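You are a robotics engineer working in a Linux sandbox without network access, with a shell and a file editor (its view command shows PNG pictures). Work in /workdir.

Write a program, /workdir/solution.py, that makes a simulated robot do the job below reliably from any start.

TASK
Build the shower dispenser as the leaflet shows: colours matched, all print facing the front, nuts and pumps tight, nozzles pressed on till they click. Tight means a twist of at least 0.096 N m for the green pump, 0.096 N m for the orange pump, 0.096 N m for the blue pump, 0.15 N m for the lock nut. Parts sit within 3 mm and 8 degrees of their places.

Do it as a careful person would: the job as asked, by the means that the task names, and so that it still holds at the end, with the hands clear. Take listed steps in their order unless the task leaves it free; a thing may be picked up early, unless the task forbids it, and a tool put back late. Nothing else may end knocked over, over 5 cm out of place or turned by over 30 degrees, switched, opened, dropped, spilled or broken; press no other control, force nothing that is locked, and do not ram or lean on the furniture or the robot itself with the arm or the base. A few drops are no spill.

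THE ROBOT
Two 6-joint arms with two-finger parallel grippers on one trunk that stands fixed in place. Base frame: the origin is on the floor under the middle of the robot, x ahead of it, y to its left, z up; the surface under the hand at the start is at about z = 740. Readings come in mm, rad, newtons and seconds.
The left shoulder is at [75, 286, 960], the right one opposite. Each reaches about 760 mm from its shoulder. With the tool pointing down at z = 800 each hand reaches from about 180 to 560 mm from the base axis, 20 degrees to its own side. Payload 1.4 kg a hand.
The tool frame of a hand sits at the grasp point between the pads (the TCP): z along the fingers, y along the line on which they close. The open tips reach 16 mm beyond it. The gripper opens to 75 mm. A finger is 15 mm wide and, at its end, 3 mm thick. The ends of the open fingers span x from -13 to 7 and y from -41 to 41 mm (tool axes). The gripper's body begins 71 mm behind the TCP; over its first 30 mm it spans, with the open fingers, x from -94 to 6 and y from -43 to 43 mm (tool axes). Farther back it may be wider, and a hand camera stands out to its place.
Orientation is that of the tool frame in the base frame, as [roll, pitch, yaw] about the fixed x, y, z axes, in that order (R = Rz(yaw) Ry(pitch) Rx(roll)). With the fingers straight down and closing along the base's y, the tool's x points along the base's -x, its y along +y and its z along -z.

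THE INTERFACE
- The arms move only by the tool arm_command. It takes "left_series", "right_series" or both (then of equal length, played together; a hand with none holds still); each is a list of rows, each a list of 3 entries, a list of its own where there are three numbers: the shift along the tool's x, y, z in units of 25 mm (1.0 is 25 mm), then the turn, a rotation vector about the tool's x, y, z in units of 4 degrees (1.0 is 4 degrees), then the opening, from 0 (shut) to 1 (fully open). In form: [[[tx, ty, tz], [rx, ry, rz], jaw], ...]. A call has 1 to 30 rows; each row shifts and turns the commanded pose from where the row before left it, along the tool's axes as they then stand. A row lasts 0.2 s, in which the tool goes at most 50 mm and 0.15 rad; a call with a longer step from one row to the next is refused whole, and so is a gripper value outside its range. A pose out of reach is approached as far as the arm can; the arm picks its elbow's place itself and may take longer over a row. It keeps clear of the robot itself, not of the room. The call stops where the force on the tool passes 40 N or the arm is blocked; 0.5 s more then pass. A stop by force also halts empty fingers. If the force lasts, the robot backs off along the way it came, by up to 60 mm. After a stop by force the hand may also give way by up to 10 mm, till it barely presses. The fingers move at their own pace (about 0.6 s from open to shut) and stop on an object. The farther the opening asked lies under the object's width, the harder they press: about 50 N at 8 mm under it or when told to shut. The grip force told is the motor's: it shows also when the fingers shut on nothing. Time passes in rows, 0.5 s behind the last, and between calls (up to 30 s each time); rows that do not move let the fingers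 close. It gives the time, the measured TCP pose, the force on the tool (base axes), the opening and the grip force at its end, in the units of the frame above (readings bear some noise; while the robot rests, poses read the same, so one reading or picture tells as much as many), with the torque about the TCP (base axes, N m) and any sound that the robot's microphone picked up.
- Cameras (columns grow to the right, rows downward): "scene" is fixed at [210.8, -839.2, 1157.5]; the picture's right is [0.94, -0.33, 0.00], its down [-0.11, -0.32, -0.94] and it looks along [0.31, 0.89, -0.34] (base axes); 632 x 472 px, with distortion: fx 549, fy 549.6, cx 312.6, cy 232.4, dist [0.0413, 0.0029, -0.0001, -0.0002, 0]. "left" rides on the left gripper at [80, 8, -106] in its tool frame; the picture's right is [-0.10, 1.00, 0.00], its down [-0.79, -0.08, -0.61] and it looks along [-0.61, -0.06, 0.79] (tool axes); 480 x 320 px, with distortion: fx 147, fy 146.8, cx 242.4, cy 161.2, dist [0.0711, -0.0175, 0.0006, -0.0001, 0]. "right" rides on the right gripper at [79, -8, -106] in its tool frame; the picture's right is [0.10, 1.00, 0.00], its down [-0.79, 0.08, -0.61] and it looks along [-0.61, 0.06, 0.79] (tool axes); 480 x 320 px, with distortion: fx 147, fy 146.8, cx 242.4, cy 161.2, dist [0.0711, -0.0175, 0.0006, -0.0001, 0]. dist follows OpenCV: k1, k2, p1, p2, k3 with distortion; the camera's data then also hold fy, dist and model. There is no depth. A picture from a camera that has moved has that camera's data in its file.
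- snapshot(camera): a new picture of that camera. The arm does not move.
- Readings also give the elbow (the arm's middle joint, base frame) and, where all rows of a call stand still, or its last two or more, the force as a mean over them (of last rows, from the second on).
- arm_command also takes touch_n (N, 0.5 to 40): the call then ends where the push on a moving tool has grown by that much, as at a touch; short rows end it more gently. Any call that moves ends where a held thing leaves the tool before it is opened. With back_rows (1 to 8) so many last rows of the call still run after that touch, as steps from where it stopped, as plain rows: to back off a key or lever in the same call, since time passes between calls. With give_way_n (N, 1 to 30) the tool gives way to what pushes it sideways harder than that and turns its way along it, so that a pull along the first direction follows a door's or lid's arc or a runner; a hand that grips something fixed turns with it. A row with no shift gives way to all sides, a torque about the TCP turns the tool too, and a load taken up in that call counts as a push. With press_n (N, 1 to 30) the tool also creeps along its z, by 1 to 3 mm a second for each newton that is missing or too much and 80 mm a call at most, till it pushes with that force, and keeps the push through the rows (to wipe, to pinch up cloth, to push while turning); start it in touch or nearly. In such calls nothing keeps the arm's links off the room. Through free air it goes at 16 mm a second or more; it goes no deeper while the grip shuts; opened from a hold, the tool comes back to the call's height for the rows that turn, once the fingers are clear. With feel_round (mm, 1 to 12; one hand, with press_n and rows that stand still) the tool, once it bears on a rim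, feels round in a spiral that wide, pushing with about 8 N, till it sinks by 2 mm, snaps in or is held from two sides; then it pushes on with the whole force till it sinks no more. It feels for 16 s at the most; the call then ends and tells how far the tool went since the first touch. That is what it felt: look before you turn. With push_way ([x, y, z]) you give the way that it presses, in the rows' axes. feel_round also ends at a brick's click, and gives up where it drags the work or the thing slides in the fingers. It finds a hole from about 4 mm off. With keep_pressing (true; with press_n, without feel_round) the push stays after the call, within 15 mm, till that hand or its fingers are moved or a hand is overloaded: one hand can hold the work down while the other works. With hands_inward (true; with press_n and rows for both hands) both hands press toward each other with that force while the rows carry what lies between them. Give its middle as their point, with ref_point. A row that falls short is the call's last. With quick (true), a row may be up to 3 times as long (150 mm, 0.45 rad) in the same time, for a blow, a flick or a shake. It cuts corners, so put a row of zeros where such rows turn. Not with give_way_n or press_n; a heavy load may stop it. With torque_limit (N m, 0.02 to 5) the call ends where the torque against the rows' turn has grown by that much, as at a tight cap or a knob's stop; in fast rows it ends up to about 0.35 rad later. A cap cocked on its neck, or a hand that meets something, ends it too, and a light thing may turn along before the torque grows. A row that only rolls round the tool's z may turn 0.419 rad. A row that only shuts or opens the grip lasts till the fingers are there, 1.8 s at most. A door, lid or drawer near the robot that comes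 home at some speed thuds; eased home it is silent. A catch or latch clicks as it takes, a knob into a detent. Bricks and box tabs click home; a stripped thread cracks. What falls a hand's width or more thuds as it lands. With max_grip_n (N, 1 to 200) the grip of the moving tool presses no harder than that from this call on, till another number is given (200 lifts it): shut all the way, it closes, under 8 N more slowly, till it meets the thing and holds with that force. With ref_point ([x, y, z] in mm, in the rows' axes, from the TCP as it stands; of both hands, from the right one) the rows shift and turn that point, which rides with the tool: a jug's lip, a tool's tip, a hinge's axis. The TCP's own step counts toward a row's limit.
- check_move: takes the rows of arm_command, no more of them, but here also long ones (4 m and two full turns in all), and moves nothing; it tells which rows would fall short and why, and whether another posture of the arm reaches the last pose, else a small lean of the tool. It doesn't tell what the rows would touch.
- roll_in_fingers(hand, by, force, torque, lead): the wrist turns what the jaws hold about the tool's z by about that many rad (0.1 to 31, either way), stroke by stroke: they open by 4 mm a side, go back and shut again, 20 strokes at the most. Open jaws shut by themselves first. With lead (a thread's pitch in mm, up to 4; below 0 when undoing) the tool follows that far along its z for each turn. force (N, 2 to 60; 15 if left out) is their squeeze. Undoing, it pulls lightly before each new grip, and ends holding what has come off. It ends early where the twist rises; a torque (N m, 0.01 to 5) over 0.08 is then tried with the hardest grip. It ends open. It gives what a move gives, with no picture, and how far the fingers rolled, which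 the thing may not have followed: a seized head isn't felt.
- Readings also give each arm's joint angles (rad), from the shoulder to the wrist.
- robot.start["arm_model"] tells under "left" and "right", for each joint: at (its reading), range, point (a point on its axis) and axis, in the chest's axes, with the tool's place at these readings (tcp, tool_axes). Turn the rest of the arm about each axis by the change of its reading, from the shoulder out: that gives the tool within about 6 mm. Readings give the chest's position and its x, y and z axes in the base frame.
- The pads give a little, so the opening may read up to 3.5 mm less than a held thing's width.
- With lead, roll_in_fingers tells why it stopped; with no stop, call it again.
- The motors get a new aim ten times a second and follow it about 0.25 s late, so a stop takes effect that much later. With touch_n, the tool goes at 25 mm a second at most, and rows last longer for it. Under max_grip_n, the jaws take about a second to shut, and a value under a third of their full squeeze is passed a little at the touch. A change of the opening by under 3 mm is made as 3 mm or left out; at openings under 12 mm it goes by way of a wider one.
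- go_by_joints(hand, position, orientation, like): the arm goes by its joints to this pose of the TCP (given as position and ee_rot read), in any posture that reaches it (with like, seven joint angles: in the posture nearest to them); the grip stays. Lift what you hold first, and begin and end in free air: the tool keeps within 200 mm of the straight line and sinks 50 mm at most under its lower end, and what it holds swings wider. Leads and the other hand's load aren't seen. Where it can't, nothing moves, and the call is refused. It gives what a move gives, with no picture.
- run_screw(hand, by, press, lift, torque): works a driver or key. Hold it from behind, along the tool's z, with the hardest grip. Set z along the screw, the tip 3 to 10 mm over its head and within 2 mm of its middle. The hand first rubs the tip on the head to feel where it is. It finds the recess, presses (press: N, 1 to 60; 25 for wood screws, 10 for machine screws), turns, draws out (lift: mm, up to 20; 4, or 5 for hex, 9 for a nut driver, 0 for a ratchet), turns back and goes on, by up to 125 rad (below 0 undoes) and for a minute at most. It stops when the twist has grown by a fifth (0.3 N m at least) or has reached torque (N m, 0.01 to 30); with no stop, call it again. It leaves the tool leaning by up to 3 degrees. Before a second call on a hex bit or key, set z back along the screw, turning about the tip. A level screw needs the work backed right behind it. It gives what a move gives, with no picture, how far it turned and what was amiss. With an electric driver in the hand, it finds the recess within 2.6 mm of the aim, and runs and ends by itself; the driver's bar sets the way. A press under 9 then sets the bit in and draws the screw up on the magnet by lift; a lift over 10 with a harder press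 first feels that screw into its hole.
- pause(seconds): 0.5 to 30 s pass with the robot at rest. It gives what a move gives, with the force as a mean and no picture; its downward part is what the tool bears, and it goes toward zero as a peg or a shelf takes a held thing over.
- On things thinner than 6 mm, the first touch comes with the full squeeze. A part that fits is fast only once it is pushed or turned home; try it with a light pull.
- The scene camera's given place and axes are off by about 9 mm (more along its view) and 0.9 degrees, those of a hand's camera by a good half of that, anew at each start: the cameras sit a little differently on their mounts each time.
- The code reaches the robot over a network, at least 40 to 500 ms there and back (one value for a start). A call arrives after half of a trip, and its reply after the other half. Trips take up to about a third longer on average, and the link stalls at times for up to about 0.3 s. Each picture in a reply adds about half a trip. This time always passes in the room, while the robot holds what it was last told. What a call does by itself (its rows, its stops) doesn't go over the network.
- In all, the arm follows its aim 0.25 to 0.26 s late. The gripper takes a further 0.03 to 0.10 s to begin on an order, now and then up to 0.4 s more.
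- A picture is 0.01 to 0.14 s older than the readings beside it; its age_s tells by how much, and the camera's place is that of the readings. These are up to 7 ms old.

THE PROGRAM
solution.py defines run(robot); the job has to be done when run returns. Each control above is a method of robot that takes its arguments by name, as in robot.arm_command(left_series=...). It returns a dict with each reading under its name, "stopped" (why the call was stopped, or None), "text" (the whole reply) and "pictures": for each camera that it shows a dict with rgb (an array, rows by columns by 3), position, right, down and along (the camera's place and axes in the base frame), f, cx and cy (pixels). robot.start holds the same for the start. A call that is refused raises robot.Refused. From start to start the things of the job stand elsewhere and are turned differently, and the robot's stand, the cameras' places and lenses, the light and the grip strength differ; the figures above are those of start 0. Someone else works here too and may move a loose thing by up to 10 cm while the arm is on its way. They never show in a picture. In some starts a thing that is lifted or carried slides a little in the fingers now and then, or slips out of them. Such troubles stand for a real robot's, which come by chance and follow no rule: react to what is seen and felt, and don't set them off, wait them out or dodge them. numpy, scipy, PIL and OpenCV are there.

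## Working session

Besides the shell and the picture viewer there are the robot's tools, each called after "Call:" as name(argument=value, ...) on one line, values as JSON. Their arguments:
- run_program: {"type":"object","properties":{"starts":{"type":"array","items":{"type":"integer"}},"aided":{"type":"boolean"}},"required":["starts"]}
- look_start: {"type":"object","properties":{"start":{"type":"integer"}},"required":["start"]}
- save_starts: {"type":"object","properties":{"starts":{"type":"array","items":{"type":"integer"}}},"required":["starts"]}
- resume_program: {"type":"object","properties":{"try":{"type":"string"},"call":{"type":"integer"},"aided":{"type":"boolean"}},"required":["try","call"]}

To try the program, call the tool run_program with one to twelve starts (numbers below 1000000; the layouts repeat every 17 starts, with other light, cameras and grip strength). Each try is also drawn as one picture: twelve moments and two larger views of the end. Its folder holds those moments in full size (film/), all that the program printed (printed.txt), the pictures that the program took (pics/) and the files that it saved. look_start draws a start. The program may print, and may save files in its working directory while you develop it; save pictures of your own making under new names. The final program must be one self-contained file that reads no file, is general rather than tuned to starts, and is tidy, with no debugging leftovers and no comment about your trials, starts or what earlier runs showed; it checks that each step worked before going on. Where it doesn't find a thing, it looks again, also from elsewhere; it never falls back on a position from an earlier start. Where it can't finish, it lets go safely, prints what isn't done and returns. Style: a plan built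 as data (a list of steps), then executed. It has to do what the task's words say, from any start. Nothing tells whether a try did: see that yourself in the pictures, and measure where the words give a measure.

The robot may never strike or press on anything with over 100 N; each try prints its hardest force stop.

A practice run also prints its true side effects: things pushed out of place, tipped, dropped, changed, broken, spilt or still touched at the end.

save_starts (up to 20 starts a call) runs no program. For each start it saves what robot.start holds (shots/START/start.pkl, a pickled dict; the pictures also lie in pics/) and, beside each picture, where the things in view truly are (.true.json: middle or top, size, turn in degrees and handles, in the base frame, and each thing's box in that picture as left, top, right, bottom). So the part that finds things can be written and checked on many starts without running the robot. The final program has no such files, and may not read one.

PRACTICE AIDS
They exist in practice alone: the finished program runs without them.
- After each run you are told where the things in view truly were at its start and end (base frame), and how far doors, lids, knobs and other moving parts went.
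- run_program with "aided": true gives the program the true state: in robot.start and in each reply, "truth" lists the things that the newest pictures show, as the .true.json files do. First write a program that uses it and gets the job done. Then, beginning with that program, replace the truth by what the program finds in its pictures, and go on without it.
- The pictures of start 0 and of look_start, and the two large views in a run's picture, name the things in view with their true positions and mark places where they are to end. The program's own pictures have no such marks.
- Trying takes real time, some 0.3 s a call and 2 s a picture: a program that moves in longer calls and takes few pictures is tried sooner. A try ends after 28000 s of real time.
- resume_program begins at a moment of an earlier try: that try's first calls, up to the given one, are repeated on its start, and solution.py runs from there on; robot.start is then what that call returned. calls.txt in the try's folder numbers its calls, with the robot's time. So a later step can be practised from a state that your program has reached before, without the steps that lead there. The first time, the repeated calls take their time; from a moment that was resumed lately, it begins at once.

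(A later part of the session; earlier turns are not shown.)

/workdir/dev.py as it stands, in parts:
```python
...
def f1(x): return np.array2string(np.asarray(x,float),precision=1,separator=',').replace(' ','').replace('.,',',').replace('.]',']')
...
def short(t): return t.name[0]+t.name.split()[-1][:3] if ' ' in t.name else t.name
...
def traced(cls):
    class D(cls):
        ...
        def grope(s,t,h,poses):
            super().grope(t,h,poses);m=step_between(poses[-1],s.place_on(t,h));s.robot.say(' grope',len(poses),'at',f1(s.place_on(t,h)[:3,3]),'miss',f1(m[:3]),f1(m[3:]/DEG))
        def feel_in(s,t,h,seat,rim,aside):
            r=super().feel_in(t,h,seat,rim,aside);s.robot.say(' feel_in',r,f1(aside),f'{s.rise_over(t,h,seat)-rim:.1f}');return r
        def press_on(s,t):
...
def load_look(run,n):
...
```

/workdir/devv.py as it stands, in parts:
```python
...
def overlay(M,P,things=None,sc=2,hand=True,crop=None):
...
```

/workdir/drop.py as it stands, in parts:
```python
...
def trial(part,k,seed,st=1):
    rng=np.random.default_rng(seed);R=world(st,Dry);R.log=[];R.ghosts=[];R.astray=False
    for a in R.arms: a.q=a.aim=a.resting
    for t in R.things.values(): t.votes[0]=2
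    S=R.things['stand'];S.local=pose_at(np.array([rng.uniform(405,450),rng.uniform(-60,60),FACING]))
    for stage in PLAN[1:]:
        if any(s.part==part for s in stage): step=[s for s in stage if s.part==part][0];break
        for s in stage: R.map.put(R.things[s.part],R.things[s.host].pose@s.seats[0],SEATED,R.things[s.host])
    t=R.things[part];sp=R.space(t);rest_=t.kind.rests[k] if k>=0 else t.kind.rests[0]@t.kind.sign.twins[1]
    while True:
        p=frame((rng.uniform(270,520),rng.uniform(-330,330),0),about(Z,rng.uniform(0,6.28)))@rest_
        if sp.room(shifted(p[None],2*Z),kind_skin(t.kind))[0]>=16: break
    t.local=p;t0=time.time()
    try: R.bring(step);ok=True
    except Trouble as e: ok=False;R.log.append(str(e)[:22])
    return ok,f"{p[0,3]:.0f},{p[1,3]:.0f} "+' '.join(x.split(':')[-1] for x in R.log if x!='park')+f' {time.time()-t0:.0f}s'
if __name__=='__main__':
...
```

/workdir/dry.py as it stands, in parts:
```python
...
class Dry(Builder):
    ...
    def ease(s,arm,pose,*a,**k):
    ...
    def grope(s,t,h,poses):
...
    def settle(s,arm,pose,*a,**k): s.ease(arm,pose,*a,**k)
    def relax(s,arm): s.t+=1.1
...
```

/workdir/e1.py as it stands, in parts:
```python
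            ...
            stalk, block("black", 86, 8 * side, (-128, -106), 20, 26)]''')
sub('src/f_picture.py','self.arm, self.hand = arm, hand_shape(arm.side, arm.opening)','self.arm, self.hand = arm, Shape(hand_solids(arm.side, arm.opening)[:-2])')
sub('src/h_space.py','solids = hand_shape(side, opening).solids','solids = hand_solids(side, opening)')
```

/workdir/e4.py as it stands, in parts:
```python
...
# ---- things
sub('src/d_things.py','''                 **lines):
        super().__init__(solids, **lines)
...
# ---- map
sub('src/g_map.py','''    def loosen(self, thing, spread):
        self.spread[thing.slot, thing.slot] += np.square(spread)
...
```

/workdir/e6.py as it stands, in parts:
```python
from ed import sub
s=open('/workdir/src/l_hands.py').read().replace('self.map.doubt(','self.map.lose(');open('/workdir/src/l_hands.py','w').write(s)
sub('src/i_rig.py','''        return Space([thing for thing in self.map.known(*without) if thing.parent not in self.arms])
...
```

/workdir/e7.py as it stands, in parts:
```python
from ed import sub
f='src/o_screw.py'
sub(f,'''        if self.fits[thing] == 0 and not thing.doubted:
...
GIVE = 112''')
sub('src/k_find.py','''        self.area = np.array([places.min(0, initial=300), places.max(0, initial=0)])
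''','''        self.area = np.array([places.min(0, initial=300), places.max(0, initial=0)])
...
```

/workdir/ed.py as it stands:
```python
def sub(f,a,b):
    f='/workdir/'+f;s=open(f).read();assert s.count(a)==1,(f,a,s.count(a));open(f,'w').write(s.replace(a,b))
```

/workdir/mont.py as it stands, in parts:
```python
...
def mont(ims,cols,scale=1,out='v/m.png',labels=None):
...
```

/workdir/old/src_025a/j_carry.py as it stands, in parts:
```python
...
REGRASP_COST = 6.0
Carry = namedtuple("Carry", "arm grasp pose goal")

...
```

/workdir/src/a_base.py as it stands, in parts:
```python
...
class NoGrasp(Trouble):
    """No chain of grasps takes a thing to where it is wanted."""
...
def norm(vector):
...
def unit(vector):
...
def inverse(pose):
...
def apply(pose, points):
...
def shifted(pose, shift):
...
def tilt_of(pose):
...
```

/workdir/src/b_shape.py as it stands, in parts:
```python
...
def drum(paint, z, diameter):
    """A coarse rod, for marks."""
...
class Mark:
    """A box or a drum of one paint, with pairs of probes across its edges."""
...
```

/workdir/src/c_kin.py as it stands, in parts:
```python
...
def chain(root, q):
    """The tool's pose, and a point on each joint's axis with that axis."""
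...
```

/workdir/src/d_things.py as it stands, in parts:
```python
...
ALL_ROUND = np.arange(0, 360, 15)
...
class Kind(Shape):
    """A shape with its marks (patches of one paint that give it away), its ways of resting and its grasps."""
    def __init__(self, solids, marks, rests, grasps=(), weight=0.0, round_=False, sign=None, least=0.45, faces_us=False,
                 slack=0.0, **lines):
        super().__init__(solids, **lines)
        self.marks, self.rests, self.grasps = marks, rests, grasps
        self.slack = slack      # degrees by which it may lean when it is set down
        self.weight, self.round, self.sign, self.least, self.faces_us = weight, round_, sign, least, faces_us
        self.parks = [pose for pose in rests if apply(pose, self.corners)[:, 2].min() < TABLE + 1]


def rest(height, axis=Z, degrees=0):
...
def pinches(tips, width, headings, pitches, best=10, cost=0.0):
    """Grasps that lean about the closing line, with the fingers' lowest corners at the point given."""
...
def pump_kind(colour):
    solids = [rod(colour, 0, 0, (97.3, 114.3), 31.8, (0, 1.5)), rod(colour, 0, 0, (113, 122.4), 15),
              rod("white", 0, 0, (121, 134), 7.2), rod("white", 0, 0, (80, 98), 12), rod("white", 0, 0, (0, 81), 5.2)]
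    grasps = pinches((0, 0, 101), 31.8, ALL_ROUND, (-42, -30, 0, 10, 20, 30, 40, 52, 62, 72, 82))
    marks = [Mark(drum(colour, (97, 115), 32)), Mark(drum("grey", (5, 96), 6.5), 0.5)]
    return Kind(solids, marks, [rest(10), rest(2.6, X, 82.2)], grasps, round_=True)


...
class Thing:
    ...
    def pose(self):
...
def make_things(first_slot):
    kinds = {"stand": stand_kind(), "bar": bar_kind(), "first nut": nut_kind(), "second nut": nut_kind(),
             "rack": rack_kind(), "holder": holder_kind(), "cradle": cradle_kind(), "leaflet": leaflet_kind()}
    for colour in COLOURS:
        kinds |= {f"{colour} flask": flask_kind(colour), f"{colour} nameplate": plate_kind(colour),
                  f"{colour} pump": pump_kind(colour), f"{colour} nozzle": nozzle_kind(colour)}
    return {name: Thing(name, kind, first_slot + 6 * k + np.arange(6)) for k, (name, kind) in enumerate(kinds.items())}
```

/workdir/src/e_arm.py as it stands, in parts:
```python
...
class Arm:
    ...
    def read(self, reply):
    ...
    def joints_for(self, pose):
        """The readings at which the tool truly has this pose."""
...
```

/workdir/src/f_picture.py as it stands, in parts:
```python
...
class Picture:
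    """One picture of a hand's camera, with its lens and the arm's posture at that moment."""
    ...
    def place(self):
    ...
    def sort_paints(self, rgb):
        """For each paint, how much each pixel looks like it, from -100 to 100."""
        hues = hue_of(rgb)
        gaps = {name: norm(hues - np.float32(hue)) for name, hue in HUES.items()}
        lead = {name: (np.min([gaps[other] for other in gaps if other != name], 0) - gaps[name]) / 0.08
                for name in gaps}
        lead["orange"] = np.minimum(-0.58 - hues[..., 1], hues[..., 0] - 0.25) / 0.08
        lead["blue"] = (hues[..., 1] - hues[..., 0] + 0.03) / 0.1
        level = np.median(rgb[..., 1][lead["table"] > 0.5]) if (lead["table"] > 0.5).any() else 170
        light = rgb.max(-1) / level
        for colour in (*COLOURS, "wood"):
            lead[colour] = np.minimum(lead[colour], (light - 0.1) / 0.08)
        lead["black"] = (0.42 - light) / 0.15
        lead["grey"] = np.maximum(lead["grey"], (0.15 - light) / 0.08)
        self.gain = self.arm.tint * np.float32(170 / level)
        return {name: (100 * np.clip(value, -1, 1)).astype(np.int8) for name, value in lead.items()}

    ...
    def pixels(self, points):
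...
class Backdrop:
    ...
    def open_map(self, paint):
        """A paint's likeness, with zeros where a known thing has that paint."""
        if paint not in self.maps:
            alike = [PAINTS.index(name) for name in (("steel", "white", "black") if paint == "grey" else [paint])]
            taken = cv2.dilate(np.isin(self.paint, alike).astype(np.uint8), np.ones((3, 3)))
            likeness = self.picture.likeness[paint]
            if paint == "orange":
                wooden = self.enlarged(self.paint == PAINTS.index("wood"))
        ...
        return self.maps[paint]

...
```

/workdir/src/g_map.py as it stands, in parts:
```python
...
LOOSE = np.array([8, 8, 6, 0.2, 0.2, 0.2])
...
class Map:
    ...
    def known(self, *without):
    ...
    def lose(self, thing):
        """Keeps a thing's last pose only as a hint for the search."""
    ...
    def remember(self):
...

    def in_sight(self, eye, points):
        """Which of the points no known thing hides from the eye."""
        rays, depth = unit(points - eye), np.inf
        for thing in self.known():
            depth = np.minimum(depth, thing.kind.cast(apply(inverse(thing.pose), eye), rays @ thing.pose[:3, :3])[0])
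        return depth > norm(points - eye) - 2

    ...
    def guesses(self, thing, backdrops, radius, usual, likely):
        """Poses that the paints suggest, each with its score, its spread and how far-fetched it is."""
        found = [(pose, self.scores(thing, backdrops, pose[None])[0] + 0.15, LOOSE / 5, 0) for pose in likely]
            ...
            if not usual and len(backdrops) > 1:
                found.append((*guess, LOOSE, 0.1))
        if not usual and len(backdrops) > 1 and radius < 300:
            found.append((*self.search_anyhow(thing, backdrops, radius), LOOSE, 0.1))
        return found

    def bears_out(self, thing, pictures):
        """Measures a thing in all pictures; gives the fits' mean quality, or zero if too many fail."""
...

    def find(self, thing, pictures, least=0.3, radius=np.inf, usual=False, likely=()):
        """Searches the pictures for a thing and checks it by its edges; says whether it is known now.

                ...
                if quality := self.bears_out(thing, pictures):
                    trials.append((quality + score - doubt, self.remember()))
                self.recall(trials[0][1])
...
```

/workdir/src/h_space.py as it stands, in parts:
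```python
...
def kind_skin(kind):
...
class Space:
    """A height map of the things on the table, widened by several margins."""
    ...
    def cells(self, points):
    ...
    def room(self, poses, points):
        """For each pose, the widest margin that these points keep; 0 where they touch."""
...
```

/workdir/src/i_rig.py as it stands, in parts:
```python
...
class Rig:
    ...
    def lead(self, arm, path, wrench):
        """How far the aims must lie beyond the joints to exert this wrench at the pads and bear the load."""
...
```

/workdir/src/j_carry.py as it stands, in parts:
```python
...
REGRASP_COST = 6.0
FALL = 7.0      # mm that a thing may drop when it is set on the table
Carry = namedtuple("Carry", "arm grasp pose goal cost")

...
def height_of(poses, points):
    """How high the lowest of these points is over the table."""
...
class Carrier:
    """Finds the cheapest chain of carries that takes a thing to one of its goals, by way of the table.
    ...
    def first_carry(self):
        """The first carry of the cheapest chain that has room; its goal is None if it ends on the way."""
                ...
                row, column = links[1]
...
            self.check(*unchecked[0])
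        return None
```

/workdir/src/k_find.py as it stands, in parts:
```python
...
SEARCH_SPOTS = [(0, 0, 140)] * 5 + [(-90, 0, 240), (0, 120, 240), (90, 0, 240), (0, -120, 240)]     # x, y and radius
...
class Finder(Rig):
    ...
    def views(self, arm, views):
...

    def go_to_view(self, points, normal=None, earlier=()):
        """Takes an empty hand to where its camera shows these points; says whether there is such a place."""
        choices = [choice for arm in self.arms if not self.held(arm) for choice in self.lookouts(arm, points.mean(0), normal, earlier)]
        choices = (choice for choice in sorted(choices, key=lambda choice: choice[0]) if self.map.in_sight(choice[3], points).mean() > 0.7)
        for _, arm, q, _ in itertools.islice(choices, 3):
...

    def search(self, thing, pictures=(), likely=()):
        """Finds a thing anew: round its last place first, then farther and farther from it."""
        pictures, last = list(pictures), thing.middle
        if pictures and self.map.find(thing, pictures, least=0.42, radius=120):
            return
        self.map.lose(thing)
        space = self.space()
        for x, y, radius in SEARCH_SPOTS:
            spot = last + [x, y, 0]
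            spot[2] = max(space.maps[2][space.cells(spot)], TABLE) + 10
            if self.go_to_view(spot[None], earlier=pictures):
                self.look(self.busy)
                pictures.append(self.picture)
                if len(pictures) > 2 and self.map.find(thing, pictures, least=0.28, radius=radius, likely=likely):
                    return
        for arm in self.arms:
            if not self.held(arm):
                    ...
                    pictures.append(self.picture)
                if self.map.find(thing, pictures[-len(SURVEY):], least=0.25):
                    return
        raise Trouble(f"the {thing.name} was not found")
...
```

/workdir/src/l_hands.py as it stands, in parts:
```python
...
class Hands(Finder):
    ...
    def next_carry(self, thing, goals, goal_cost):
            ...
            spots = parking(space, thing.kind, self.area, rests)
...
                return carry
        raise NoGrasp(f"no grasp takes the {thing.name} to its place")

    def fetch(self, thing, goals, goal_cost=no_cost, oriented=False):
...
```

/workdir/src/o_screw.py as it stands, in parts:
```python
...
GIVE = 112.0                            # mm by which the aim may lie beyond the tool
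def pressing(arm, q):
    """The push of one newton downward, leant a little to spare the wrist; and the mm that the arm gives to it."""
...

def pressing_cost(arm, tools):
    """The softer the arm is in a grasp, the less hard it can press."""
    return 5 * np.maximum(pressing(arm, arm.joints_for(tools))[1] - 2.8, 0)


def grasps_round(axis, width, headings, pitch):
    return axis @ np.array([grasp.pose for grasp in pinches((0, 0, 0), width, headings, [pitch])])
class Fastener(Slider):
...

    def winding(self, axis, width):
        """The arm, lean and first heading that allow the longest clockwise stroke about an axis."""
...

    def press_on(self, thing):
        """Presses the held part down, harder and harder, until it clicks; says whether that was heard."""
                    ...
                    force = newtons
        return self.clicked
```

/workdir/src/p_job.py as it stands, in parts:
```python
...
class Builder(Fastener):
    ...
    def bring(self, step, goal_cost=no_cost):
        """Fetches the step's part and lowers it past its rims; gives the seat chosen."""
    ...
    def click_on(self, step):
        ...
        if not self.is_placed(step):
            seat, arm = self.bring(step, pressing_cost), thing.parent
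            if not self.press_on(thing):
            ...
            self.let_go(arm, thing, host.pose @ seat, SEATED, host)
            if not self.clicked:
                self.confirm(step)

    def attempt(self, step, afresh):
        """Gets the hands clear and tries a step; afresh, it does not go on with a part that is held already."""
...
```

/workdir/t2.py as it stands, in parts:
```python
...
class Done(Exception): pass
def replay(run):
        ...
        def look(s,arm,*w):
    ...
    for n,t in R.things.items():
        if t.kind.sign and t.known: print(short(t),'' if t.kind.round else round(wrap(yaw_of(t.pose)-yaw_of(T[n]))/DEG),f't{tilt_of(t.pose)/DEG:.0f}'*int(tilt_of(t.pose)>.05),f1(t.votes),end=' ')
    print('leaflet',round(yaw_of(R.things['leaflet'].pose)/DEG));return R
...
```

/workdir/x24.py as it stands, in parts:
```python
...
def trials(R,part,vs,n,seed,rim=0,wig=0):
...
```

```bash
cd /workdir; cat > e8.py <<'EOF'
from ed import sub
f='src/j_carry.py'
sub(f,'"arm grasp pose goal")','"arm grasp pose goal cost")')
sub(f,'''                return Carry(*self.holds[column], self.poses[row], row - 1 - 2 * self.parks if len(links) == 2 else None)
''','''                goal = row - 1 - 2 * self.parks if len(links) == 2 else None
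                return Carry(*self.holds[column], self.poses[row], goal, sum(self.costs[link] for link in links))
''')
sub('src/l_hands.py','''            if carry := Carrier(self.arms, space, thing, goals, spots, goal_cost).first_carry():
                return carry
        raise NoGrasp(f"no grasp takes the {thing.name} to its place")
''','''            carry = Carrier(self.arms, space, thing, goals, spots, goal_cost).first_carry()
            if carry and (carry.cost < 2 * REGRASP_COST or rests is parks):
                return carry
        raise NoGrasp(f"no grasp takes the {thing.name} to its place")
''')
sub('dry.py',"        super().grope(t,h,poses)\n        if 'nozzle' in t.name and len(poses)>1: s.ease(t.parent,shifted(t.parent.pose,-3*Z))\n","        super().grope(t,h,shifted(poses,Z*('nozzle' in t.name)*(1.5 if len(poses)==1 else -1.2)))\n")
EOF
PYTHONPATH=. python3 e8.py; (timeout 500 python3 dry.py "range(0,17,2)" 7 c > /tmp/d0.txt 2>&1 &) ; timeout 500 python3 dry.py "range(1,17,2)" 7 c > /tmp/d1.txt 2>&1; sleep 25; cat /tmp/d0.txt /tmp/d1.txt | grep -v attempt | sed -E 's/ stand:[^ ]*//g; s/ w[LR][^ ]*//g; s/ [gob](fla|pum|nam):/ /g; s/soft/s/g' | cut -c1-260 | head -20; grep -hc attempt /tmp/d0.txt /tmp/d1.txt
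```

```text
0 885s 113pics cpu18 bnoz:R20 park >[510,-28]-128 >[440,-56]-90 L25 L35 L35 L50 L45 L45 bar:R10 fnut:R30 snut:R10 R30 R30 R30 gnoz:R30 s4.3 onoz:R20 s3.4 bnoz:R20 park bnoz:R10 s3.1 
2 896s 113pics cpu18 R35 park >[510,-14]-43 >[440,-0]-90 L35 L35 R25 L50 L45 L45 bar:L20 fnut:L20 snut:R10 R40 R30 R30 gnoz:R20 park gnoz:L10 s3.3 onoz:R20 s4.0 bnoz:R30 s4.1 
4 865s 111pics cpu16 R25 park >[440,-42]-90 L25 L25 R25 L50 L45 L45 bar:R10 fnut:R30 snut:R40 R30 R30 R30 gnoz:R20 s4.0 onoz:R20 park onoz:R20 s3.5 bnoz:R10 s3.1 
6 891s 113pics cpu16 fnut:R10 park >[510,-42]-132 >[440,-42]-90 L50 L25 L15 park R25 L50 L45 L45 bar:R20 fnut:R30 snut:R10 R30 R30 R30 gnoz:R20 s4.0 onoz:R40 s4.3 bnoz:R30 s3.6 
8 928s 121pics cpu21 fnut:R10 park bnoz:R10 park >[552,56]-34 >[482,14]-90 L60 park L25 L25 L60 L50 L45 L45 bar:L30 fnut:L20 snut:R20 R40 R40 R40 gnoz:R10 park gnoz:L20 s3.7 onoz:R30 s5.2 bnoz:R20 s4.0 
10 819s 103pics cpu13 >[426,-42]-90 L25 L25 L35 L50 L45 L45 bar:R10 fnut:R20 snut:R10 R30 R30 R30 gnoz:R20 s3.8 onoz:R10 s3.3 bnoz:R10 s3.0 
12 836s 103pics cpu15 >[482,-42]-90 L25 L35 L42 L50 L45 L45 bar:R30 fnut:R40 snut:R20 R40 R40 R40 gnoz:R30 s5.2 onoz:R40 s4.8 bnoz:R20 s3.8 
14 864s 111pics cpu16 fnut:R10 park L25 park >[426,42]-90 L25 L25 L25 L45 L45 L45 bar:L10 fnut:L20 snut:R10 R40 R30 R30 gnoz:L30 s3.5 onoz:R20 s4.1 bnoz:R20 s3.5 
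16 874s 111pics cpu16 >[412,-42]-90 L15 L35 L25 L50 L45 L45 bar:R10 fnut:L20 snut:R10 R30 R30 R30 gnoz:R40 park gnoz:L10 s3.3 onoz:R10 s3.2 bnoz:R0 park bnoz:R10 s2.9 
1 777s 101pics cpu15 R25 R25 R35 R45 R45 R45 bar:R10 fnut:R10 snut:R10 R30 R30 R30 gnoz:R10 s2.8 onoz:R20 s2.8 bnoz:R20 s2.8 
3 909s 117pics cpu20 fnut:R10 park >[510,-98]-133 >[440,-112]-90 L25 L15 park R25 R25 L50 L45 L45 bar:R10 fnut:R20 snut:R10 R30 R30 R30 gnoz:R10 s3.4 onoz:R10 park onoz:R10 s3.1 bnoz:R50 s4.8 
5 812s 103pics cpu14 >[440,-42]-90 L25 L35 L35 L50 L45 L45 bar:R20 fnut:R30 snut:R40 R30 R30 R30 gnoz:R40 s4.5 onoz:R20 s3.5 bnoz:R10 s3.1 
7 938s 123pics cpu23 R25 park L25 park >[449,-140]-90 R15 R25 L15 park R25 R50 L45 R45 bar:R10 fnut:R20 snut:R15 R30 R30 R30 gnoz:R50 park gnoz:R10 s3.3 onoz:R10 park onoz:R10 s3.1 bnoz:R20 s2.9 
9 894s 115pics cpu16 bnoz:R20 park >[440,70]-90 L25 L15 L25 L45 L45 L45 bar:L10 fnut:L10 snut:R20 R52 R40 R30 gnoz:R10 park gnoz:L10 s3.0 onoz:R10 park onoz:L10 s3.3 bnoz:R20 HIT bar 1 s3.8 
11 904s 119pics cpu19 L25 park >[412,-84]-90 L25 L25 R50 L20 park L50 L10 park L45 L20 park R45 bar:R10 fnut:R20 snut:R10 R30 R20 R20 gnoz:R40 s4.0 onoz:R20 s3.0 bnoz:R10 s2.7 
13 933s 121pics cpu18 >[426,-42]-61 >[440,-42]-90 L25 L25 R25 L20 park L50 L10 park L45 L20 park R45 bar:R10 fnut:R30 snut:R10 R30 R30 R30 gnoz:R20 s4.1 onoz:R0 park onoz:R20 s3.5 bnoz:R20 s3.4 
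15 889s 115pics cpu16 >[468,-42]-90 L25 R35 R25 L10 park L50 L10 park L45 L20 park R45 bar:R20 fnut:R30 snut:R10 R40 R30 R30 gnoz:R30 s4.7 onoz:R20 s3.7 bnoz:R10 s3.4 
0
0
```

```bash
cd /workdir; cat > e9.py <<'EOF'
from ed import sub
f='src/o_screw.py'
sub(f,'''def pressing_cost(arm, tools):
    """The softer the arm is in a grasp, the less hard it can press."""
    return 5 * np.maximum(pressing(arm, arm.joints_for(tools))[1] - 2.8, 0)


''','')
sub(f,'''    def winding(self''','''    too_light = 20.0    # N that may not be enough for a click

    def winding(self''')
sub(f,'''    def press_on(self''','''    def pressing_cost(self, arm, tools):
        """The softer the arm is in a grasp, the less hard it can press."""
        most = GIVE / pressing(arm, arm.joints_for(tools))[1]
        return np.maximum(38 - most, 0) / 3 + 20 * (most < self.too_light + 2)

    def press_on(self''')
sub(f,'''        return self.clicked
''','''        if not self.clicked:
            self.too_light = max(self.too_light, force)
        return self.clicked
''')
sub('src/p_job.py','self.bring(step, pressing_cost)','self.bring(step, self.pressing_cost)')
EOF
PYTHONPATH=. python3 e9.py; for s in 239 256 273; do echo == $s; grep -E "search|found|TROUBLE" runs/024_start$s/log.txt | sed -E 's/\|[0-9]*\]//; s/^\[//' | awk '/search/{printf "\n%s %s%s ",$1,$3,$4; next} {printf "%s ", substr($0,1,105)}' | sed -E 's/ found \[[^]]*\]//; s/true\[[^]]*\]//' ; echo; done; cat lk.py | head -20
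```

```text
== 239

35 firstnut 
35 state35 39  tilt 0 yaw -135 [0,0] y-40t0 err[-1.6,-2.2,0.4] 
50 firstnut 
50 state50 57  tilt 180 yaw -60 [0,0] y60t12 err[-0.5,3.6,-1.7] 
71 greennozzle 
71 state71 77  tilt 180 yaw -167 [0] y-163t180 err[-1.5,1.9,0.2] 
87 secondnut 
87 state87 94  tilt 7 yaw -79 [0,0] y44t0 err[-0.8,2.7,-2.5] 
107 orangenozzle 
107 state107 114  tilt 0 yaw 86 [0] y88t0 err[-0.6,3.6,0.2] 
125 bluenozzle 
125 state125 131  tilt 0 yaw 75 [0] y58t180 err[22.3,-5.3,0.2] 137 TROUBLE first nut the first nut slipped out of the fingers 
152 greennozzle 
152 state152 158  tilt 180 yaw 166 [0] y121t0 err[-14.4,-15.8,0.1] 
171 secondnut 
171 state171 177  tilt 17 yaw 121 [0,0] y-47t180 err[-0.5,2.6,3.5] 
190 orangenozzle 
190 state190 196  tilt 0 yaw 145 [0] y147t0 err[-1.6,3,0.3] 
207 bluenozzle 
207 state207 213  tilt 93 yaw 153 [0] y169t88 err[-0.5,2.9,0.2] 
213 firstnut 
213 state213 219  tilt 10 yaw -107 [0,0] y109t87 err[9,3,-5.6] 219 TROUBLE first nut cannot take first nut 219 TROUBLE green nozzle cannot take green nozzle 
230 secondnut 
230 state230 236  tilt 180 yaw 95 [0,0] y-138t180 err[-0.1,4.1,0.6] 
248 orangenozzle 
248 state248 254  tilt 0 yaw -175 [0] y-174t0 err[-0.1,3.8,0.6] 254 TROUBLE blue nozzle cannot take blue nozzle 
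265 secondnut 
265 state265 271  tilt 90 yaw 36 [0,0] y153t180 err[2.9,3.4,3.3] 
== 256

43 greenflask 
43 state43 49  tilt 90 yaw -153 [0,-2,0,0] y29t90 err[-3.8,7,-1] 
64 greenpump 
64 state64 75  tilt 29 yaw 20 [0] y-60t89 err[-37.8,-2.8,-34] 
85 orangeflask 
85 state85 91  tilt 90 yaw -170 [2,-1,0,0] y-170t90 err[-4.8,5.8,0.6] 
102 orangepump 
102 state102 113  tilt 66 yaw -78 [0] y6t180 err[32.2,7.3,-52] 
R.travel(arm,q[ok][0]);R.check_hold(arm,t);say('DROP',name,f1(t.middle),'tilt',round(tilt_of(t.pose)/DEG));R.map.lose(t);R.grip(arm,arm.opening+14);R.get_clear();R.search(t)  
== 273
68 TROUBLE green flask the green flask did not go all the way down ['set_in', 'push_home'] 94 TROUBLE green flask the green flask has swung in the fingers ['set_in', 'bring', 'insert', 'insert', ' 
102 greenflask 
102 state102 102  tilt 90 yaw 81 [0,0,0,0] y81t90 err[91.1,-15.8,0.9] 120 TROUBLE orange flask the orange flask is not seen in its place ['set_in', 'leave_seated', 'check_seat 
122 orangeflask 
122 state122 126  tilt 1 yaw 6 [0,0,0,0] y1t0 err[-0.6,-1.3,1.8] 
130 orangeflask 
130 state130 134  tilt 0 yaw 0 [1,-1,0,0] y1t0 err[-0.2,0.9,0.5] 
175 greenflask 
175 state175 179  tilt 90 yaw 80 [2,0,0,0] y81t90 err[-0.4,2.5,0.7] 
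216 greennameplate 
216 state216 223  tilt 83 yaw -176 [0,-0.4,-0.4,0] y4t103 err[-1.5,0.2,1. 
238 orangenameplate 
238 state238 249  tilt 18 yaw 5 [0,0,0,0] y22t90 err[0.3,16.6,14.4] 
257 orangenameplate 
257 state257 261  tilt 90 yaw 22 [-0.2,0,0,-0.5] y22t90 err[-1.7,1.9,0. 
271 bluenameplate 
271 state271 278  tilt 90 yaw 79 [0,0,0,0] y-99t90 err[0.6,0.2,0.7] 
308 firstnut 
308 state308 319  tilt 100 yaw -6 [0.3,0] y-41t0 err[-106.8,143.1,82.4] 
from dev import *
run=sys.argv[1];run=sorted(glob.glob(f'runs/{run}*'))[0][5:];ns=eval(sys.argv[2]);sc=float(sys.argv[3]) if len(sys.argv)>3 else 1;crop=eval(sys.argv[4]) if len(sys.argv)>4 else (80,0,400,240)
ims=[]
for n in ns:
    R,P=load_look(run,n);ims.append(overlay(R.map,P,sc=2,crop=crop,hand=False))
mont(ims,max(1,int(1400/(ims[0].shape[1]*sc))),sc,labels=ns)
```

```bash
cd /workdir; cat > tf.py <<'EOF'
# offline replay of searches
from dev import *
import re
def cases(run):
    out=[];L=open(f'runs/{run}/log.txt').read().split('\n')
    for i,l in enumerate(L):
        m=re.match(r'\[(\d+)\|\d+\] search (\w+(?: \w+)?) ',l)
        if m:
            ns=[];ok=False
            for l2 in L[i+1:]:
                k=int(re.match(r'\[(\d+)',l2)[1]) if l2.startswith('[') else 0
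                if ' look ' in l2: ns.append(k)
                if ' found' in l2: ok=True;break
                if 'TROUBLE' in l2: break
            if ns: out.append((run,m[2],int(m[1]),ns))
    return out
def setup(run,name,n0,ns):
    R,_=load_look(run,ns[-1]);Ps=[]
    for n in ns:
        S,side,raw,f,c,d=pickle.load(open(f'runs/{run}/lk/{n}.pkl','rb'));a=R.arms[side<0];sa=S['arms'][side<0];C=chain(a.root,sa['q'])[0]@a.mount;a.opening=sa['opening']
        Ps.append(Picture(dict(rgb=raw,f=f[0],fy=f[1],cx=c[0],cy=c[1],dist=d,position=C[:3,3],right=C[:3,0],down=C[:3,1],along=C[:3,2]),a))
    tr={}
    for n in ns:
        for x in pickle.load(open(f'runs/{run}/lk/{n}.tru','rb')) or[]: tr[x['name']+('' if 'nut' not in x['name'] else str((np.array(x['centre'][:2])/15).round()))]=x
    R.robot=type('S',(),dict(truth=list(tr.values())));return R,R.things[name],Ps
def show(R,t,Ps,sc=3,w=50,at=None):
    ims=[]
    for P in Ps:
        P.place();u,v=P.pixels(t.middle if at is None else at).astype(int);u,v=np.clip(u,w,480-w),np.clip(v,w,320-w);ims.append(overlay(R.map,P,sc=sc,crop=(u-w,v-w,u+w,v+w),hand=False))
    return ims
if __name__=='__main__':
    ims=[]
    for c in cases('024_start256'):
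        if 'pump' in c[1]:
            R,t,Ps=setup(*c);x=[x for x in R.robot.truth if x['name']==c[1]][0];print(c,x['centre'],x['tilt'],f1(t.middle));ims+=show(R,t,Ps,2,70,np.array(x['centre']))
    mont(ims,5)
EOF
python3 tf.py
```

```text
('024_start256', 'green pump', 64, [66, 68, 70, 73, 75]) [516.0, -103.0, 755.0] 89 [490.2,-75.7,798.8]
('024_start256', 'orange pump', 102, [104, 106, 109, 111, 113]) [421.0, 66.0, 807.0] 180 [494.4,109.9,802.7]
```

View /workdir/v/m.png

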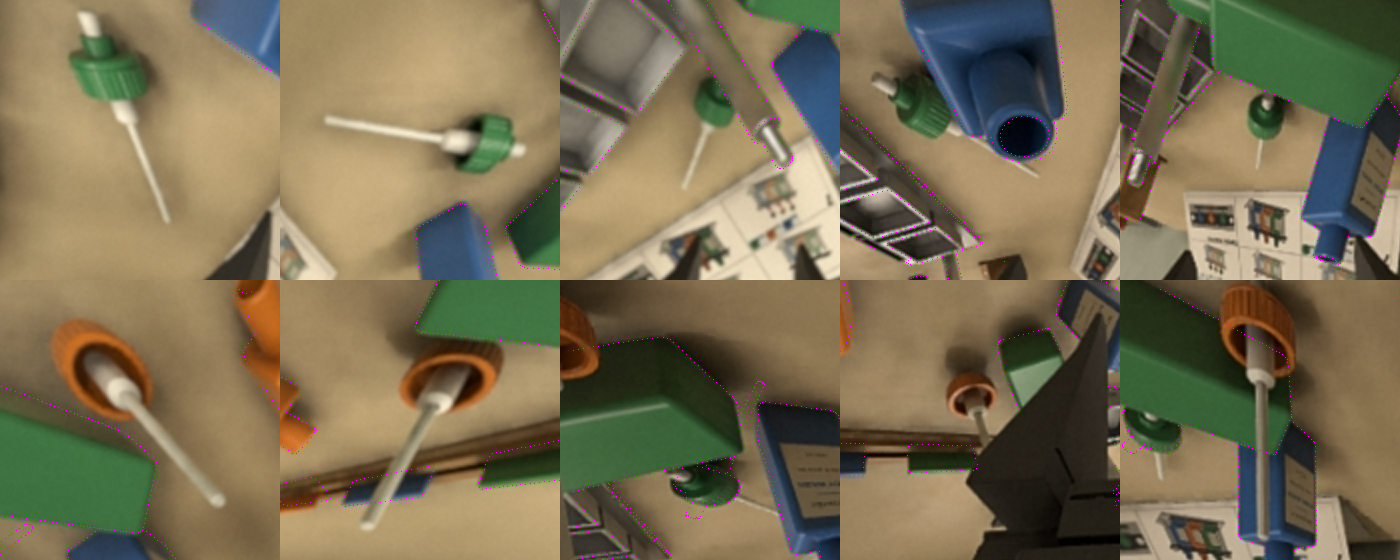

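```bash
cd /workdir; cat > tf2.py <<'EOF'
from tf import *
def truth_of(R,t,near=None):
    c=[x for x in R.robot.truth if x['name'].replace('lock ','')==('nut' if 'nut' in t.name else t.name)]
    if 'nut' in t.name:
        o=R.things['second nut' if 'first' in t.name else 'first nut'];c=[x for x in c if not o.known or norm(x['centre']-o.middle)>14]
    return c[-1] if c else None
if __name__=='__main__':
  for run in sys.argv[1].split(','):
    for c in cases('024_start'+run):
        if len(sys.argv)>2 and c[2] not in eval(sys.argv[2]): continue
        R,t,Ps=setup(*c);x=truth_of(R,t);M=R.map;t.local=pickle.load(open(f'runs/{c[0]}/st/{c[2]}.pkl','rb'))['things'][c[1]][0];t.known=False;t0=time.time()
        bo=M.bears_out;log=[]
        def bears(th,P):
            q=bo(th,P);log.append(f't{tilt_of(th.pose)/DEG:.0f}:{q:.2f}');return q
        M.bears_out=bears;gs=M.guesses
        def guesses(*a):
            g=gs(*a);log.append(' '.join(f'{s[1]:.2f}' for s in g)+' |');return g
        M.guesses=guesses
        ok=M.find(t,Ps,least=.28,radius=140 if len(Ps)<6 else 240)
        pts=apply(t.pose,t.kind.corners);mid=(pts.min(0)+pts.max(0))/2
        print(c[2],short(t),len(Ps),ok,f't{tilt_of(t.pose)/DEG:.0f}',f1(t.votes),'TRUE',x and (x['tilt'],int(norm(mid-x['centre'])),int(min(norm(P.pose[:3,3]-x['centre']) for P in Ps))),*log,f'{time.time()-t0:.0f}s'.replace('0.','.'),flush=True)
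EOF
cat > e10.py <<'EOF'
from ed import sub
f='src/d_things.py'
sub(f,'''    marks = [Mark(drum(colour, (97, 115), 32)), Mark(drum("grey", (5, 96), 6.5), 0.5)]
    return Kind(solids, marks, [rest(10), rest(2.6, X, 82.2)], grasps, round_=True)
''','''    turned = rest(134, Y, 180)
    grasps += [grasp._replace(pose=inverse(turned) @ grasp.pose)
               for grasp in pinches((0, 0, TABLE + 23), 31.8, ALL_ROUND[::2], (30, 50, 58), cost=1.5)]
    marks = [Mark(drum(colour, (97, 115), 32)), Mark(drum("grey", (5, 96), 6.5), 0.5)]
    rests = [rest(10), rest(15.9, X, 90), rest(2.6, X, 82.2), rest(76, X, 123), turned]
    return Kind(solids, marks, rests, grasps, round_=True, slack=12.0, parks=rests[1:2])
''')
sub(f,'slack=0.0, **lines','slack=0.0, parks=None, **lines')
sub(f,'self.parks = [pose','self.parks = parks or [pose')
f='src/g_map.py'
sub(f,'''                found.append((*guess, LOOSE, 0.1))''','''                found.append((*guess, LOOSE, None))''')
sub(f,'radius), LOOSE, 0.1))','radius), LOOSE, None))')
sub(f,'''its spread and how far-fetched it is."""''','''its spread and how far-fetched it is, if that is known."""''')
sub(f,'''                    trials.append((quality + score - doubt, self.remember()))''','''                    trials.append((quality + score - (self.oddness(thing) if doubt is None else doubt), self.remember()))''')
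sub(f,'''    def bears_out(''','''    def oddness(self, thing):
        """How far-fetched a pose is that is no way of resting: it needs another thing to lean on."""
        if height_of(thing.pose, thing.kind.corners) < -4:
            return 1.0
        others = Space([other for other in self.known(thing) if other.parent not in self.arms])
        return 0.1 if others.room(shifted(thing.pose, 5 * Z)[None], kind_skin(thing.kind))[0] < 10 else 0.35

    def bears_out(''')
EOF
PYTHONPATH=. python3 e10.py; (python3 tf2.py 239 > /tmp/a.txt 2>&1 &); python3 tf2.py 256,273 2>&1 | cut -c1-200; sleep 10; cut -c1-200 /tmp/a.txt
```

```text
43 gfla 3 True t90 [0,-2,0,0] TRUE (90, 4, 217) 0.39 0.39 0.69 0.69 0.74 | t90:0.00 t90:0.85 t90:0.84 3s
64 gpum 5 True t90 [0] TRUE (89, 78, 246) 0.14 0.14 0.62 0.62 0.61 0.61 0.57 0.57 0.42 0.42 0.62 | t90:0.24 t89:0.24 t82:0.00 t82:0.00 t123:0.00 t126:0.00 t180:0.00 t180:0.00 t29:0.00 9s
85 ofla 3 True t90 [2,-1,0,0] TRUE (90, 5, 215) 0.24 0.24 0.55 0.55 0.55 | t90:0.74 t90:0.80 t91:0.80 2s
102 opum 5 True t180 [0] TRUE (180, 2, 172) 0.24 0.24 0.40 0.40 0.41 0.41 0.35 0.35 0.40 0.40 0.43 | t90:0.00 t90:0.00 t82:0.00 t73:0.00 t123:0.00 t116:0.00 t180:0.80 t180:0.82 t8:0.48 9s
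122 ofla 2 False t0 [0,0,0,0] TRUE (0, 870, 241) 0.00 0.00 0.00 0.00 0.00 | 0s
130 ofla 2 True t0 [0,0,0,0.1] TRUE (0, 14, 189) 0.43 0.43 0.24 0.24 0.49 | t0:0.37 t2:0.44 t7:0.38 2s
175 gfla 2 True t90 [2,0,0,0] TRUE (90, 1, 231) 0.24 0.24 0.52 0.52 0.61 | t90:0.70 t88:0.66 t145:0.00 2s
216 gnam 3 True t83 [0,-0.4,-0.4,0] TRUE (103, 1, 243) 0.40 0.40 0.42 0.42 0.62 0.62 0.62 0.62 0.66 | t90:0.45 t96:0.90 t90:0.45 t96:0.46 t97:0.91 2s
238 onam 5 True t0 [0,0,0,0] TRUE (90, 21, 215) 0.39 0.39 0.03 0.03 0.04 0.04 0.04 0.04 0.00 | t0:0.71 t16:0.86 1s
257 onam 2 True t90 [0,0,0,0] TRUE (90, 1, 309) 0.28 0.28 0.37 0.37 0.63 0.63 0.62 0.62 0.62 | t90:0.91 t86:0.94 t90:0.93 t92:0.94 t46:0.46 1s
271 bnam 3 True t90 [0,0,0,0] TRUE (90, 2, 264) 0.36 0.36 0.36 0.36 0.32 0.32 0.32 0.32 0.49 | t0:0.69 t16:0.87 t0:0.68 t2:0.57 t90:0.93 t81:0.57 t90:0.90 t95:0.95 t101:0.00 2s
308 fnut 5 False t24 [0,0] TRUE (89, 2006, 1880) 0.09 0.09 0.10 0.10 0.42 | t24:0.00 1s
35 fnut 2 True t0 [0.4,0] TRUE (0, 1, 274) 0.48 0.48 0.51 0.51 0.53 | t0:0.89 t4:0.87 t90:0.23 t93:0.65 t157:0.65 1s
50 fnut 3 True t0 [0.2,0] TRUE (12, 2, 223) 0.47 0.47 0.51 0.51 0.44 | t0:0.82 t0:0.00 t90:0.69 t90:0.77 t122:0.40 1s
71 gnoz 3 True t180 [0] TRUE (180, 2, 228) 0.56 0.56 0.62 0.62 0.52 0.52 0.56 0.56 0.61 | t0:0.65 t1:0.65 t180:0.76 t173:0.75 t90:0.00 t90:0.00 t90:0.33 t89:0.34 t178:0.51 5s
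87 snut 3 True t0 [1,0] TRUE (0, 2, 252) 0.50 0.50 0.51 0.51 0.56 | t0:0.67 t6:0.65 t90:0.00 t111:0.34 t81:0.36 1s
107 onoz 3 True t0 [0] TRUE (0, 4, 275) 0.49 0.49 0.43 0.43 0.38 0.38 0.40 0.40 0.53 | t0:0.85 t12:0.50 t180:0.47 t175:0.00 t90:0.43 t97:0.52 t90:0.00 t84:0.43 t5:0.81 4s
125 bnoz 3 True t0 [0] TRUE (180, 22, 266) 0.65 0.65 0.59 0.59 0.54 0.54 0.53 0.53 0.65 | t0:0.85 t2:0.88 t180:0.80 t177:0.81 t90:0.30 t85:0.60 t90:0.45 t87:0.45 t2:0.85 3s
152 gnoz 3 True t180 [0] TRUE (0, 24, 238) 0.65 0.65 0.68 0.68 0.60 0.60 0.67 0.67 0.69 | t0:0.52 t4:0.51 t180:0.74 t179:0.75 t90:0.00 t110:0.00 t90:0.00 t90:0.00 t4:0.54 4s
171 snut 3 True t180 [0,-0.9] TRUE (87, 187, 246) 0.57 0.57 0.62 0.62 0.69 | t0:0.77 t6:0.84 t90:0.53 t100:0.60 t138:0.35 1s
190 onoz 3 True t0 [0] TRUE (0, 3, 250) 0.52 0.52 0.47 0.47 0.42 0.42 0.43 0.43 0.52 | t0:0.79 t4:0.78 t180:0.63 t178:0.62 t90:0.00 t96:0.00 t90:0.00 t94:0.39 t4:0.77 4s
207 bnoz 3 True t90 [0] TRUE (88, 3, 243) 0.49 0.49 0.53 0.53 0.50 0.50 0.57 0.57 0.63 | t0:0.00 t12:0.00 t180:0.00 t169:0.00 t90:0.00 t88:0.00 t90:0.75 t67:0.49 t67:0.51 3s
213 fnut 3 True t73 [0,0.1] TRUE (87, 4, 254) 0.52 0.52 0.56 0.56 0.61 | t0:0.45 t6:0.61 t90:0.46 t94:0.60 t107:0.64 1s
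230 snut 3 True t180 [0,-1.1] TRUE (180, 1, 249) 0.56 0.56 0.57 0.57 0.64 | t0:0.76 t1:0.68 t90:0.55 t68:0.57 t107:0.55 1s
248 onoz 3 True t0 [0] TRUE (0, 0, 255) 0.56 0.56 0.50 0.50 0.49 0.49 0.46 0.46 0.59 | t0:0.83 t7:0.81 t180:0.78 t178:0.56 t90:0.00 t97:0.00 t90:0.00 t96:0.00 t7:0.80 3s
265 snut 3 True t90 [0.1,0.1] TRUE (180, 4, 255) 0.53 0.53 0.61 0.61 0.69 | t0:0.51 t20:0.70 t90:0.49 t91:0.64 t143:0.51 1s
```

```bash
cd /workdir; cat > e11.py <<'EOF'
from ed import sub
sub('src/f_picture.py','''        lead["grey"] = np.maximum(''','''        pale = np.maximum(lead["grey"], (light / cv2.blur(light + 0.01, (15, 15)) - 1.12) / 0.08)
        lead["white"] = cv2.dilate(np.minimum(pale, (light - 0.6) / 0.1), np.ones((2, 2)))
        lead["grey"] = np.maximum(''')
sub('src/f_picture.py','if paint == "grey" else','if paint in ("grey", "white") else')
sub('src/d_things.py','Mark(drum("grey", (5, 96), 6.5), 0.5)','Mark(drum("white", (5, 96), 8), 0.8)')
sub('src/k_find.py','''    def search(self, thing, pictures=(), likely=()):
        """Finds a thing anew: round its last place first, then farther and farther from it."""
        pictures, last = list(pictures), thing.middle
        if pictures and self.map.find(thing, pictures, least=0.42, radius=120):
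            return
        self.map.lose(thing)
        space = self.space()
        for x, y, radius in SEARCH_SPOTS:
            spot = last + [x, y, 0]
            spot[2] = max(space.maps[2][space.cells(spot)], TABLE) + 10
            if self.go_to_view(spot[None], earlier=pictures):
                self.look(self.busy)
                pictures.append(self.picture)
                if len(pictures) > 2 and self.map.find(thing, pictures, least=0.28, radius=radius, likely=likely):
                    return
''','''    def add_view(self, point, pictures):
        """Adds a picture of a point from a new side; says whether there was one to be had."""
        if found := self.go_to_view(point[None], earlier=pictures):
            self.look(self.busy)
            pictures.append(self.picture)
        return found

    def holds_up(self, thing, likely):
        """Looks closely from several sides at a thing that was just found, and finds it once more in these views."""
        pictures, guess = [], thing.pose
        for _ in range(3):
            self.add_view(apply(thing.pose, thing.kind.marks[0].centre), pictures)
        return len(pictures) < 2 or self.map.find(thing, pictures, least=0.28, radius=25, likely=[guess, *likely])

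    def search(self, thing, pictures=(), likely=()):
        """Finds a thing anew: round its last place first, then farther and farther from it."""
        pictures, last = list(pictures), thing.middle
        if pictures and self.map.find(thing, pictures, least=0.42, radius=120) and self.holds_up(thing, likely):
            return
        self.map.lose(thing)
        space = self.space()
        for x, y, radius in SEARCH_SPOTS:
            spot = last + [x, y, 0]
            spot[2] = max(space.maps[2][space.cells(spot)], TABLE) + 10
            thing.local = shifted(thing.local, last - thing.middle)
            if self.add_view(spot, pictures) and len(pictures) > 2:
                if self.map.find(thing, pictures, least=0.28, radius=radius, likely=likely) and self.holds_up(thing, likely):
                    return
''')
sub('src/k_find.py','least=0.25):\n                    return','least=0.25) and self.holds_up(thing, likely):\n                    return')
EOF
PYTHONPATH=. python3 e11.py; python3 tf2.py 256 "[64,102]" 2>&1 | cut -c1-220; cat t2.py
```

```text
64 gpum 5 True t90 [0] TRUE (89, 2, 245) 0.14 0.14 0.59 0.59 0.56 0.56 0.49 0.49 0.38 0.38 0.59 | t90:0.82 t89:0.82 t82:0.00 t85:0.26 t123:0.00 t123:0.00 t96:0.00 7s
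102 opum 5 True t180 [0] TRUE (180, 1, 172) 0.24 0.24 0.37 0.37 0.39 0.39 0.33 0.33 0.41 0.41 0.43 | t90:0.00 t86:0.00 t82:0.00 t75:0.00 t123:0.00 t117:0.00 t180:0.80 t180:0.81 t71:0.00 9s
# replays the survey of logged runs with the present code
from dev import *
class Done(Exception): pass
def replay(run):
    st=int(run.split('start')[1]);ns=sorted(int(os.path.basename(f)[:-4]) for f in glob.glob(f'runs/{run}/lk/*.pkl'))
    end=min(int(os.path.basename(f)[:-4]) for f in glob.glob(f'runs/{run}/st/*.pkl'));ns=[n for n in ns if n<=end]
    class Rp(Builder):
        def travel(s,*a): pass
        def drive(s,*a): pass
        def look(s,arm,*w):
            if not ns: raise Done
            S,side,raw,f,c,d=pickle.load(open(f'runs/{run}/lk/{ns.pop(0)}.pkl','rb'));A=S['arms'][side<0];a=s.arms[side<0]
            for k in('q','opening','mount','tint','root','swing'): setattr(a,k,A[k])
            C=chain(a.root,a.q)[0]@a.mount
            s.picture=Picture(dict(rgb=raw,f=f[0],fy=f[1],cx=c[0],cy=c[1],dist=d,position=C[:3,3],right=C[:3,0],down=C[:3,1],along=C[:3,2]),a);s.fits=s.map.take_in(s.picture)
    R=Rp(type('Rb',(),dict(start=pickle.load(open(f'shots/{st%17}/start.pkl','rb')))));t0=time.time()
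    try: R.survey()
    except Done: print('WANTS MORE')
    T=all_truth(st);print(run,f'{time.time()-t0:.0f}s',end='');errors(R.map,T)
    for n,t in R.things.items():
        if t.kind.sign and t.known: print(short(t),'' if t.kind.round else round(wrap(yaw_of(t.pose)-yaw_of(T[n]))/DEG),f't{tilt_of(t.pose)/DEG:.0f}'*int(tilt_of(t.pose)>.05),f1(t.votes),end=' ')
    print('leaflet',round(yaw_of(R.things['leaflet'].pose)/DEG));return R
if __name__=='__main__':
    for run in sys.argv[1:]: replay(run)
```

```bash
cd /workdir; cat > e12.py <<'EOF'
from ed import sub
sub('src/g_map.py','''    def in_sight(self, eye, points):
        """Which of the points no known thing hides from the eye."""
        rays, depth = unit(points - eye), np.inf
        for thing in self.known():
''','''    def in_sight(self, eye, points, but=None):
        """Which of the points no known thing hides from the eye, but for one."""
        rays, depth = unit(points - eye), np.inf
        for thing in (thing for thing in self.known() if thing.base is not but):
''')
f='src/k_find.py'
sub(f,'def go_to_view(self, points, normal=None, earlier=()):','def go_to_view(self, points, normal=None, earlier=(), within=None):')
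sub(f,'self.map.in_sight(choice[3], points)','self.map.in_sight(choice[3], points, within)')
sub(f,'''    def add_view(self, point, pictures):''','''    def add_view(self, point, pictures, within=None):''')
sub(f,'self.go_to_view(point[None], earlier=pictures):','self.go_to_view(point[None], earlier=pictures, within=within):')
sub(f,'thing.kind.marks[0].centre), pictures)','thing.kind.marks[0].centre), pictures, within=thing)')
EOF
PYTHONPATH=. python3 e12.py; ls runs | grep 022 | tr '\n' ' '; (python3 drop.py "[('first nut',1),('first nut',-1),('green nozzle',1),('green nozzle',2),('green pump',1),('green pump',3),('green pump',4)]" 6 > /tmp/a.txt 2>&1 &) ; python3 t2.py $(ls runs | grep 022 | head -3) 2>&1 | cut -c1-330; python3 drop.py "[('green nameplate',2),('green nameplate',3),('green flask',1),('bar',1)]" 6 2>&1 | cut -c1-400; sleep 45; cut -c1-400 /tmp/a.txt
```

```text
022_start0 022_start1 022_start13 022_start15 022_start16 022_start8 022_start0 28s gauge [-0.65  0.84] 0.26 ssta:1.0/0 gfla:2.0/-0 gnam:0.4/0 ofla:0.6/-3 onam:1.7/0 bfla:1.0/-0 bnam:0.9/-0 bbar:0.4/0 gpum:0.6/0 gnoz:0.5/-0 opum:1.4/0 onoz:0.7/1 bpum:0.7/0 bnoz:0.6/-0 fnut:0.6/0 snut:0.7/0 MISSING []
fnut   [1,0] snut   [1,0] gfla 89  [0,-1.4,0,0] gnam 0  [0,0,0,0] ofla -94  [-0.2,0,0,-2] onam 0  [0,0,0,0] bfla 179  [0,-1.6,0.1,0] bnam 0  [0,0,0,0] leaflet -95
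022_start1 29s gauge [-0.17  0.27] -0.22 ssta:0.9/0 gfla:0.8/0 gnam:1.2/-0 ofla:1.0/1 onam:0.9/1 bfla:1.0/1 bnam:1.5/-0 bbar:0.7/0 gpum:1.4/0 gnoz:0.5/1 opum:0.7/0 onoz:0.5/1 bpum:0.9/0 bnoz:0.3/-0 fnut:1.9/0 snut:1.8/0 MISSING []
fnut   [1,0] snut   [1,0] gfla 1  [0,0,0,-2] gnam 0  [0,0,0,0] ofla 1  [1.5,0,-0.5,0] onam 1  [0,0,0,0] bfla 1  [0.9,-2,-0.3,0] bnam 0  [0,0,0,0] leaflet -92
022_start13 30s gauge [-1.54 -0.03] 0.09 ssta:0.5/-0 gfla:0.2/-0 gnam:0.9/0 ofla:1.7/0 onam:8.8/1 bfla:0.8/0 bnam:1.2/0 bbar:1.4/0 gpum:2.7/0 gnoz:0.8/-0 opum:1.2/0 onoz:1.3/-3 bpum:1.8/0 bnoz:1.0/-0 fnut:0.5/0 snut:0.5/0 MISSING []
fnut   [1,0] snut   [1,0] gfla 0  [0.7,-0.2,0,-0.9] gnam 0  [0,0,0,0] ofla 0  [0.5,0,-0.2,-0.9] onam 1  [0,0,0,0] bfla 0  [0.2,0,0,-1.5] bnam 0  [0,0,0,0] leaflet -95
green nameplate 2 5 | 498,70 no grasp takes the gre 1s | 306,296 L5 L33 3s | 474,-269 R35 L33 4s | 454,-255 R49 R50 4s | 514,-277 R49 L33 3s | 399,-141 L15 L33 3s
green nameplate 3 5 | 498,70 no grasp takes the gre 1s | 306,296 L5 L33 R50 5s | 474,-269 R35 L49 R50 5s | 454,-255 R49 R50 3s | 514,-277 R49 L33 R50 5s | 399,-141 R5 R49 L50 4s
green flask 1 6 | 271,236 R50 R25 3s | 306,296 L25 L15 3s | 423,217 L40 L15 2s | 454,-255 R31 L25 3s | 514,-277 R41 L25 2s | 399,-141 R46 L25 2s
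bar 1 6 | 406,287 L20 0s | 458,-145 R30 0s | 452,-206 R10 0s | 454,301 L20 0s | 395,303 L20 0s | 282,329 L10 0s
first nut 1 6 | 280,-319 R5 L5 4s | 306,296 L22 1s | 474,-269 R35 1s | 454,-255 R5 1s | 514,-277 R35 1s | 399,-141 R5 1s
first nut -1 4 | 280,-319 R33 R5 3s | 306,296 L49 L22 3s | 474,-269 no grasp takes the fir 1s | 454,-255 R49 R5 4s | 514,-277 no grasp takes the fir 1s | 399,-141 L49 L22 4s
green nozzle 1 6 | 280,-319 R33 L35 4s | 306,296 L49 L35 3s | 474,-269 R49 L49 4s | 454,-255 R49 L49 4s | 514,-277 R35 R33 L35 7s | 399,-141 R49 R33 3s
green nozzle 2 6 | 280,-319 R15 L35 3s | 306,296 L35 0s | 474,-269 R49 R20 3s | 454,-255 R15 L22 4s | 514,-277 R5 L35 4s | 399,-141 R35 L35 3s
green pump 1 6 | 271,236 L31 1s | 306,296 L23 1s | 308,-44 L32 L38 2s | 454,-255 R17 1s | 514,-277 R17 1s | 399,-141 R32 R28 2s
green pump 3 4 | 271,236 R25 R23 2s | 306,296 no grasp takes the gre 0s | 474,-269 R1 R28 2s | 470,54 no grasp takes the gre 0s | 514,-277 R1 R28 2s | 399,-141 R1 R28 2s
green pump 4 3 | 280,-319 no grasp takes the gre 0s | 306,296 L58 L31 2s | 474,-269 no grasp takes the gre 0s | 454,-255 R58 R28 2s | 514,-277 no grasp takes the gre 0s | 399,-141 L58 L38 2s
```

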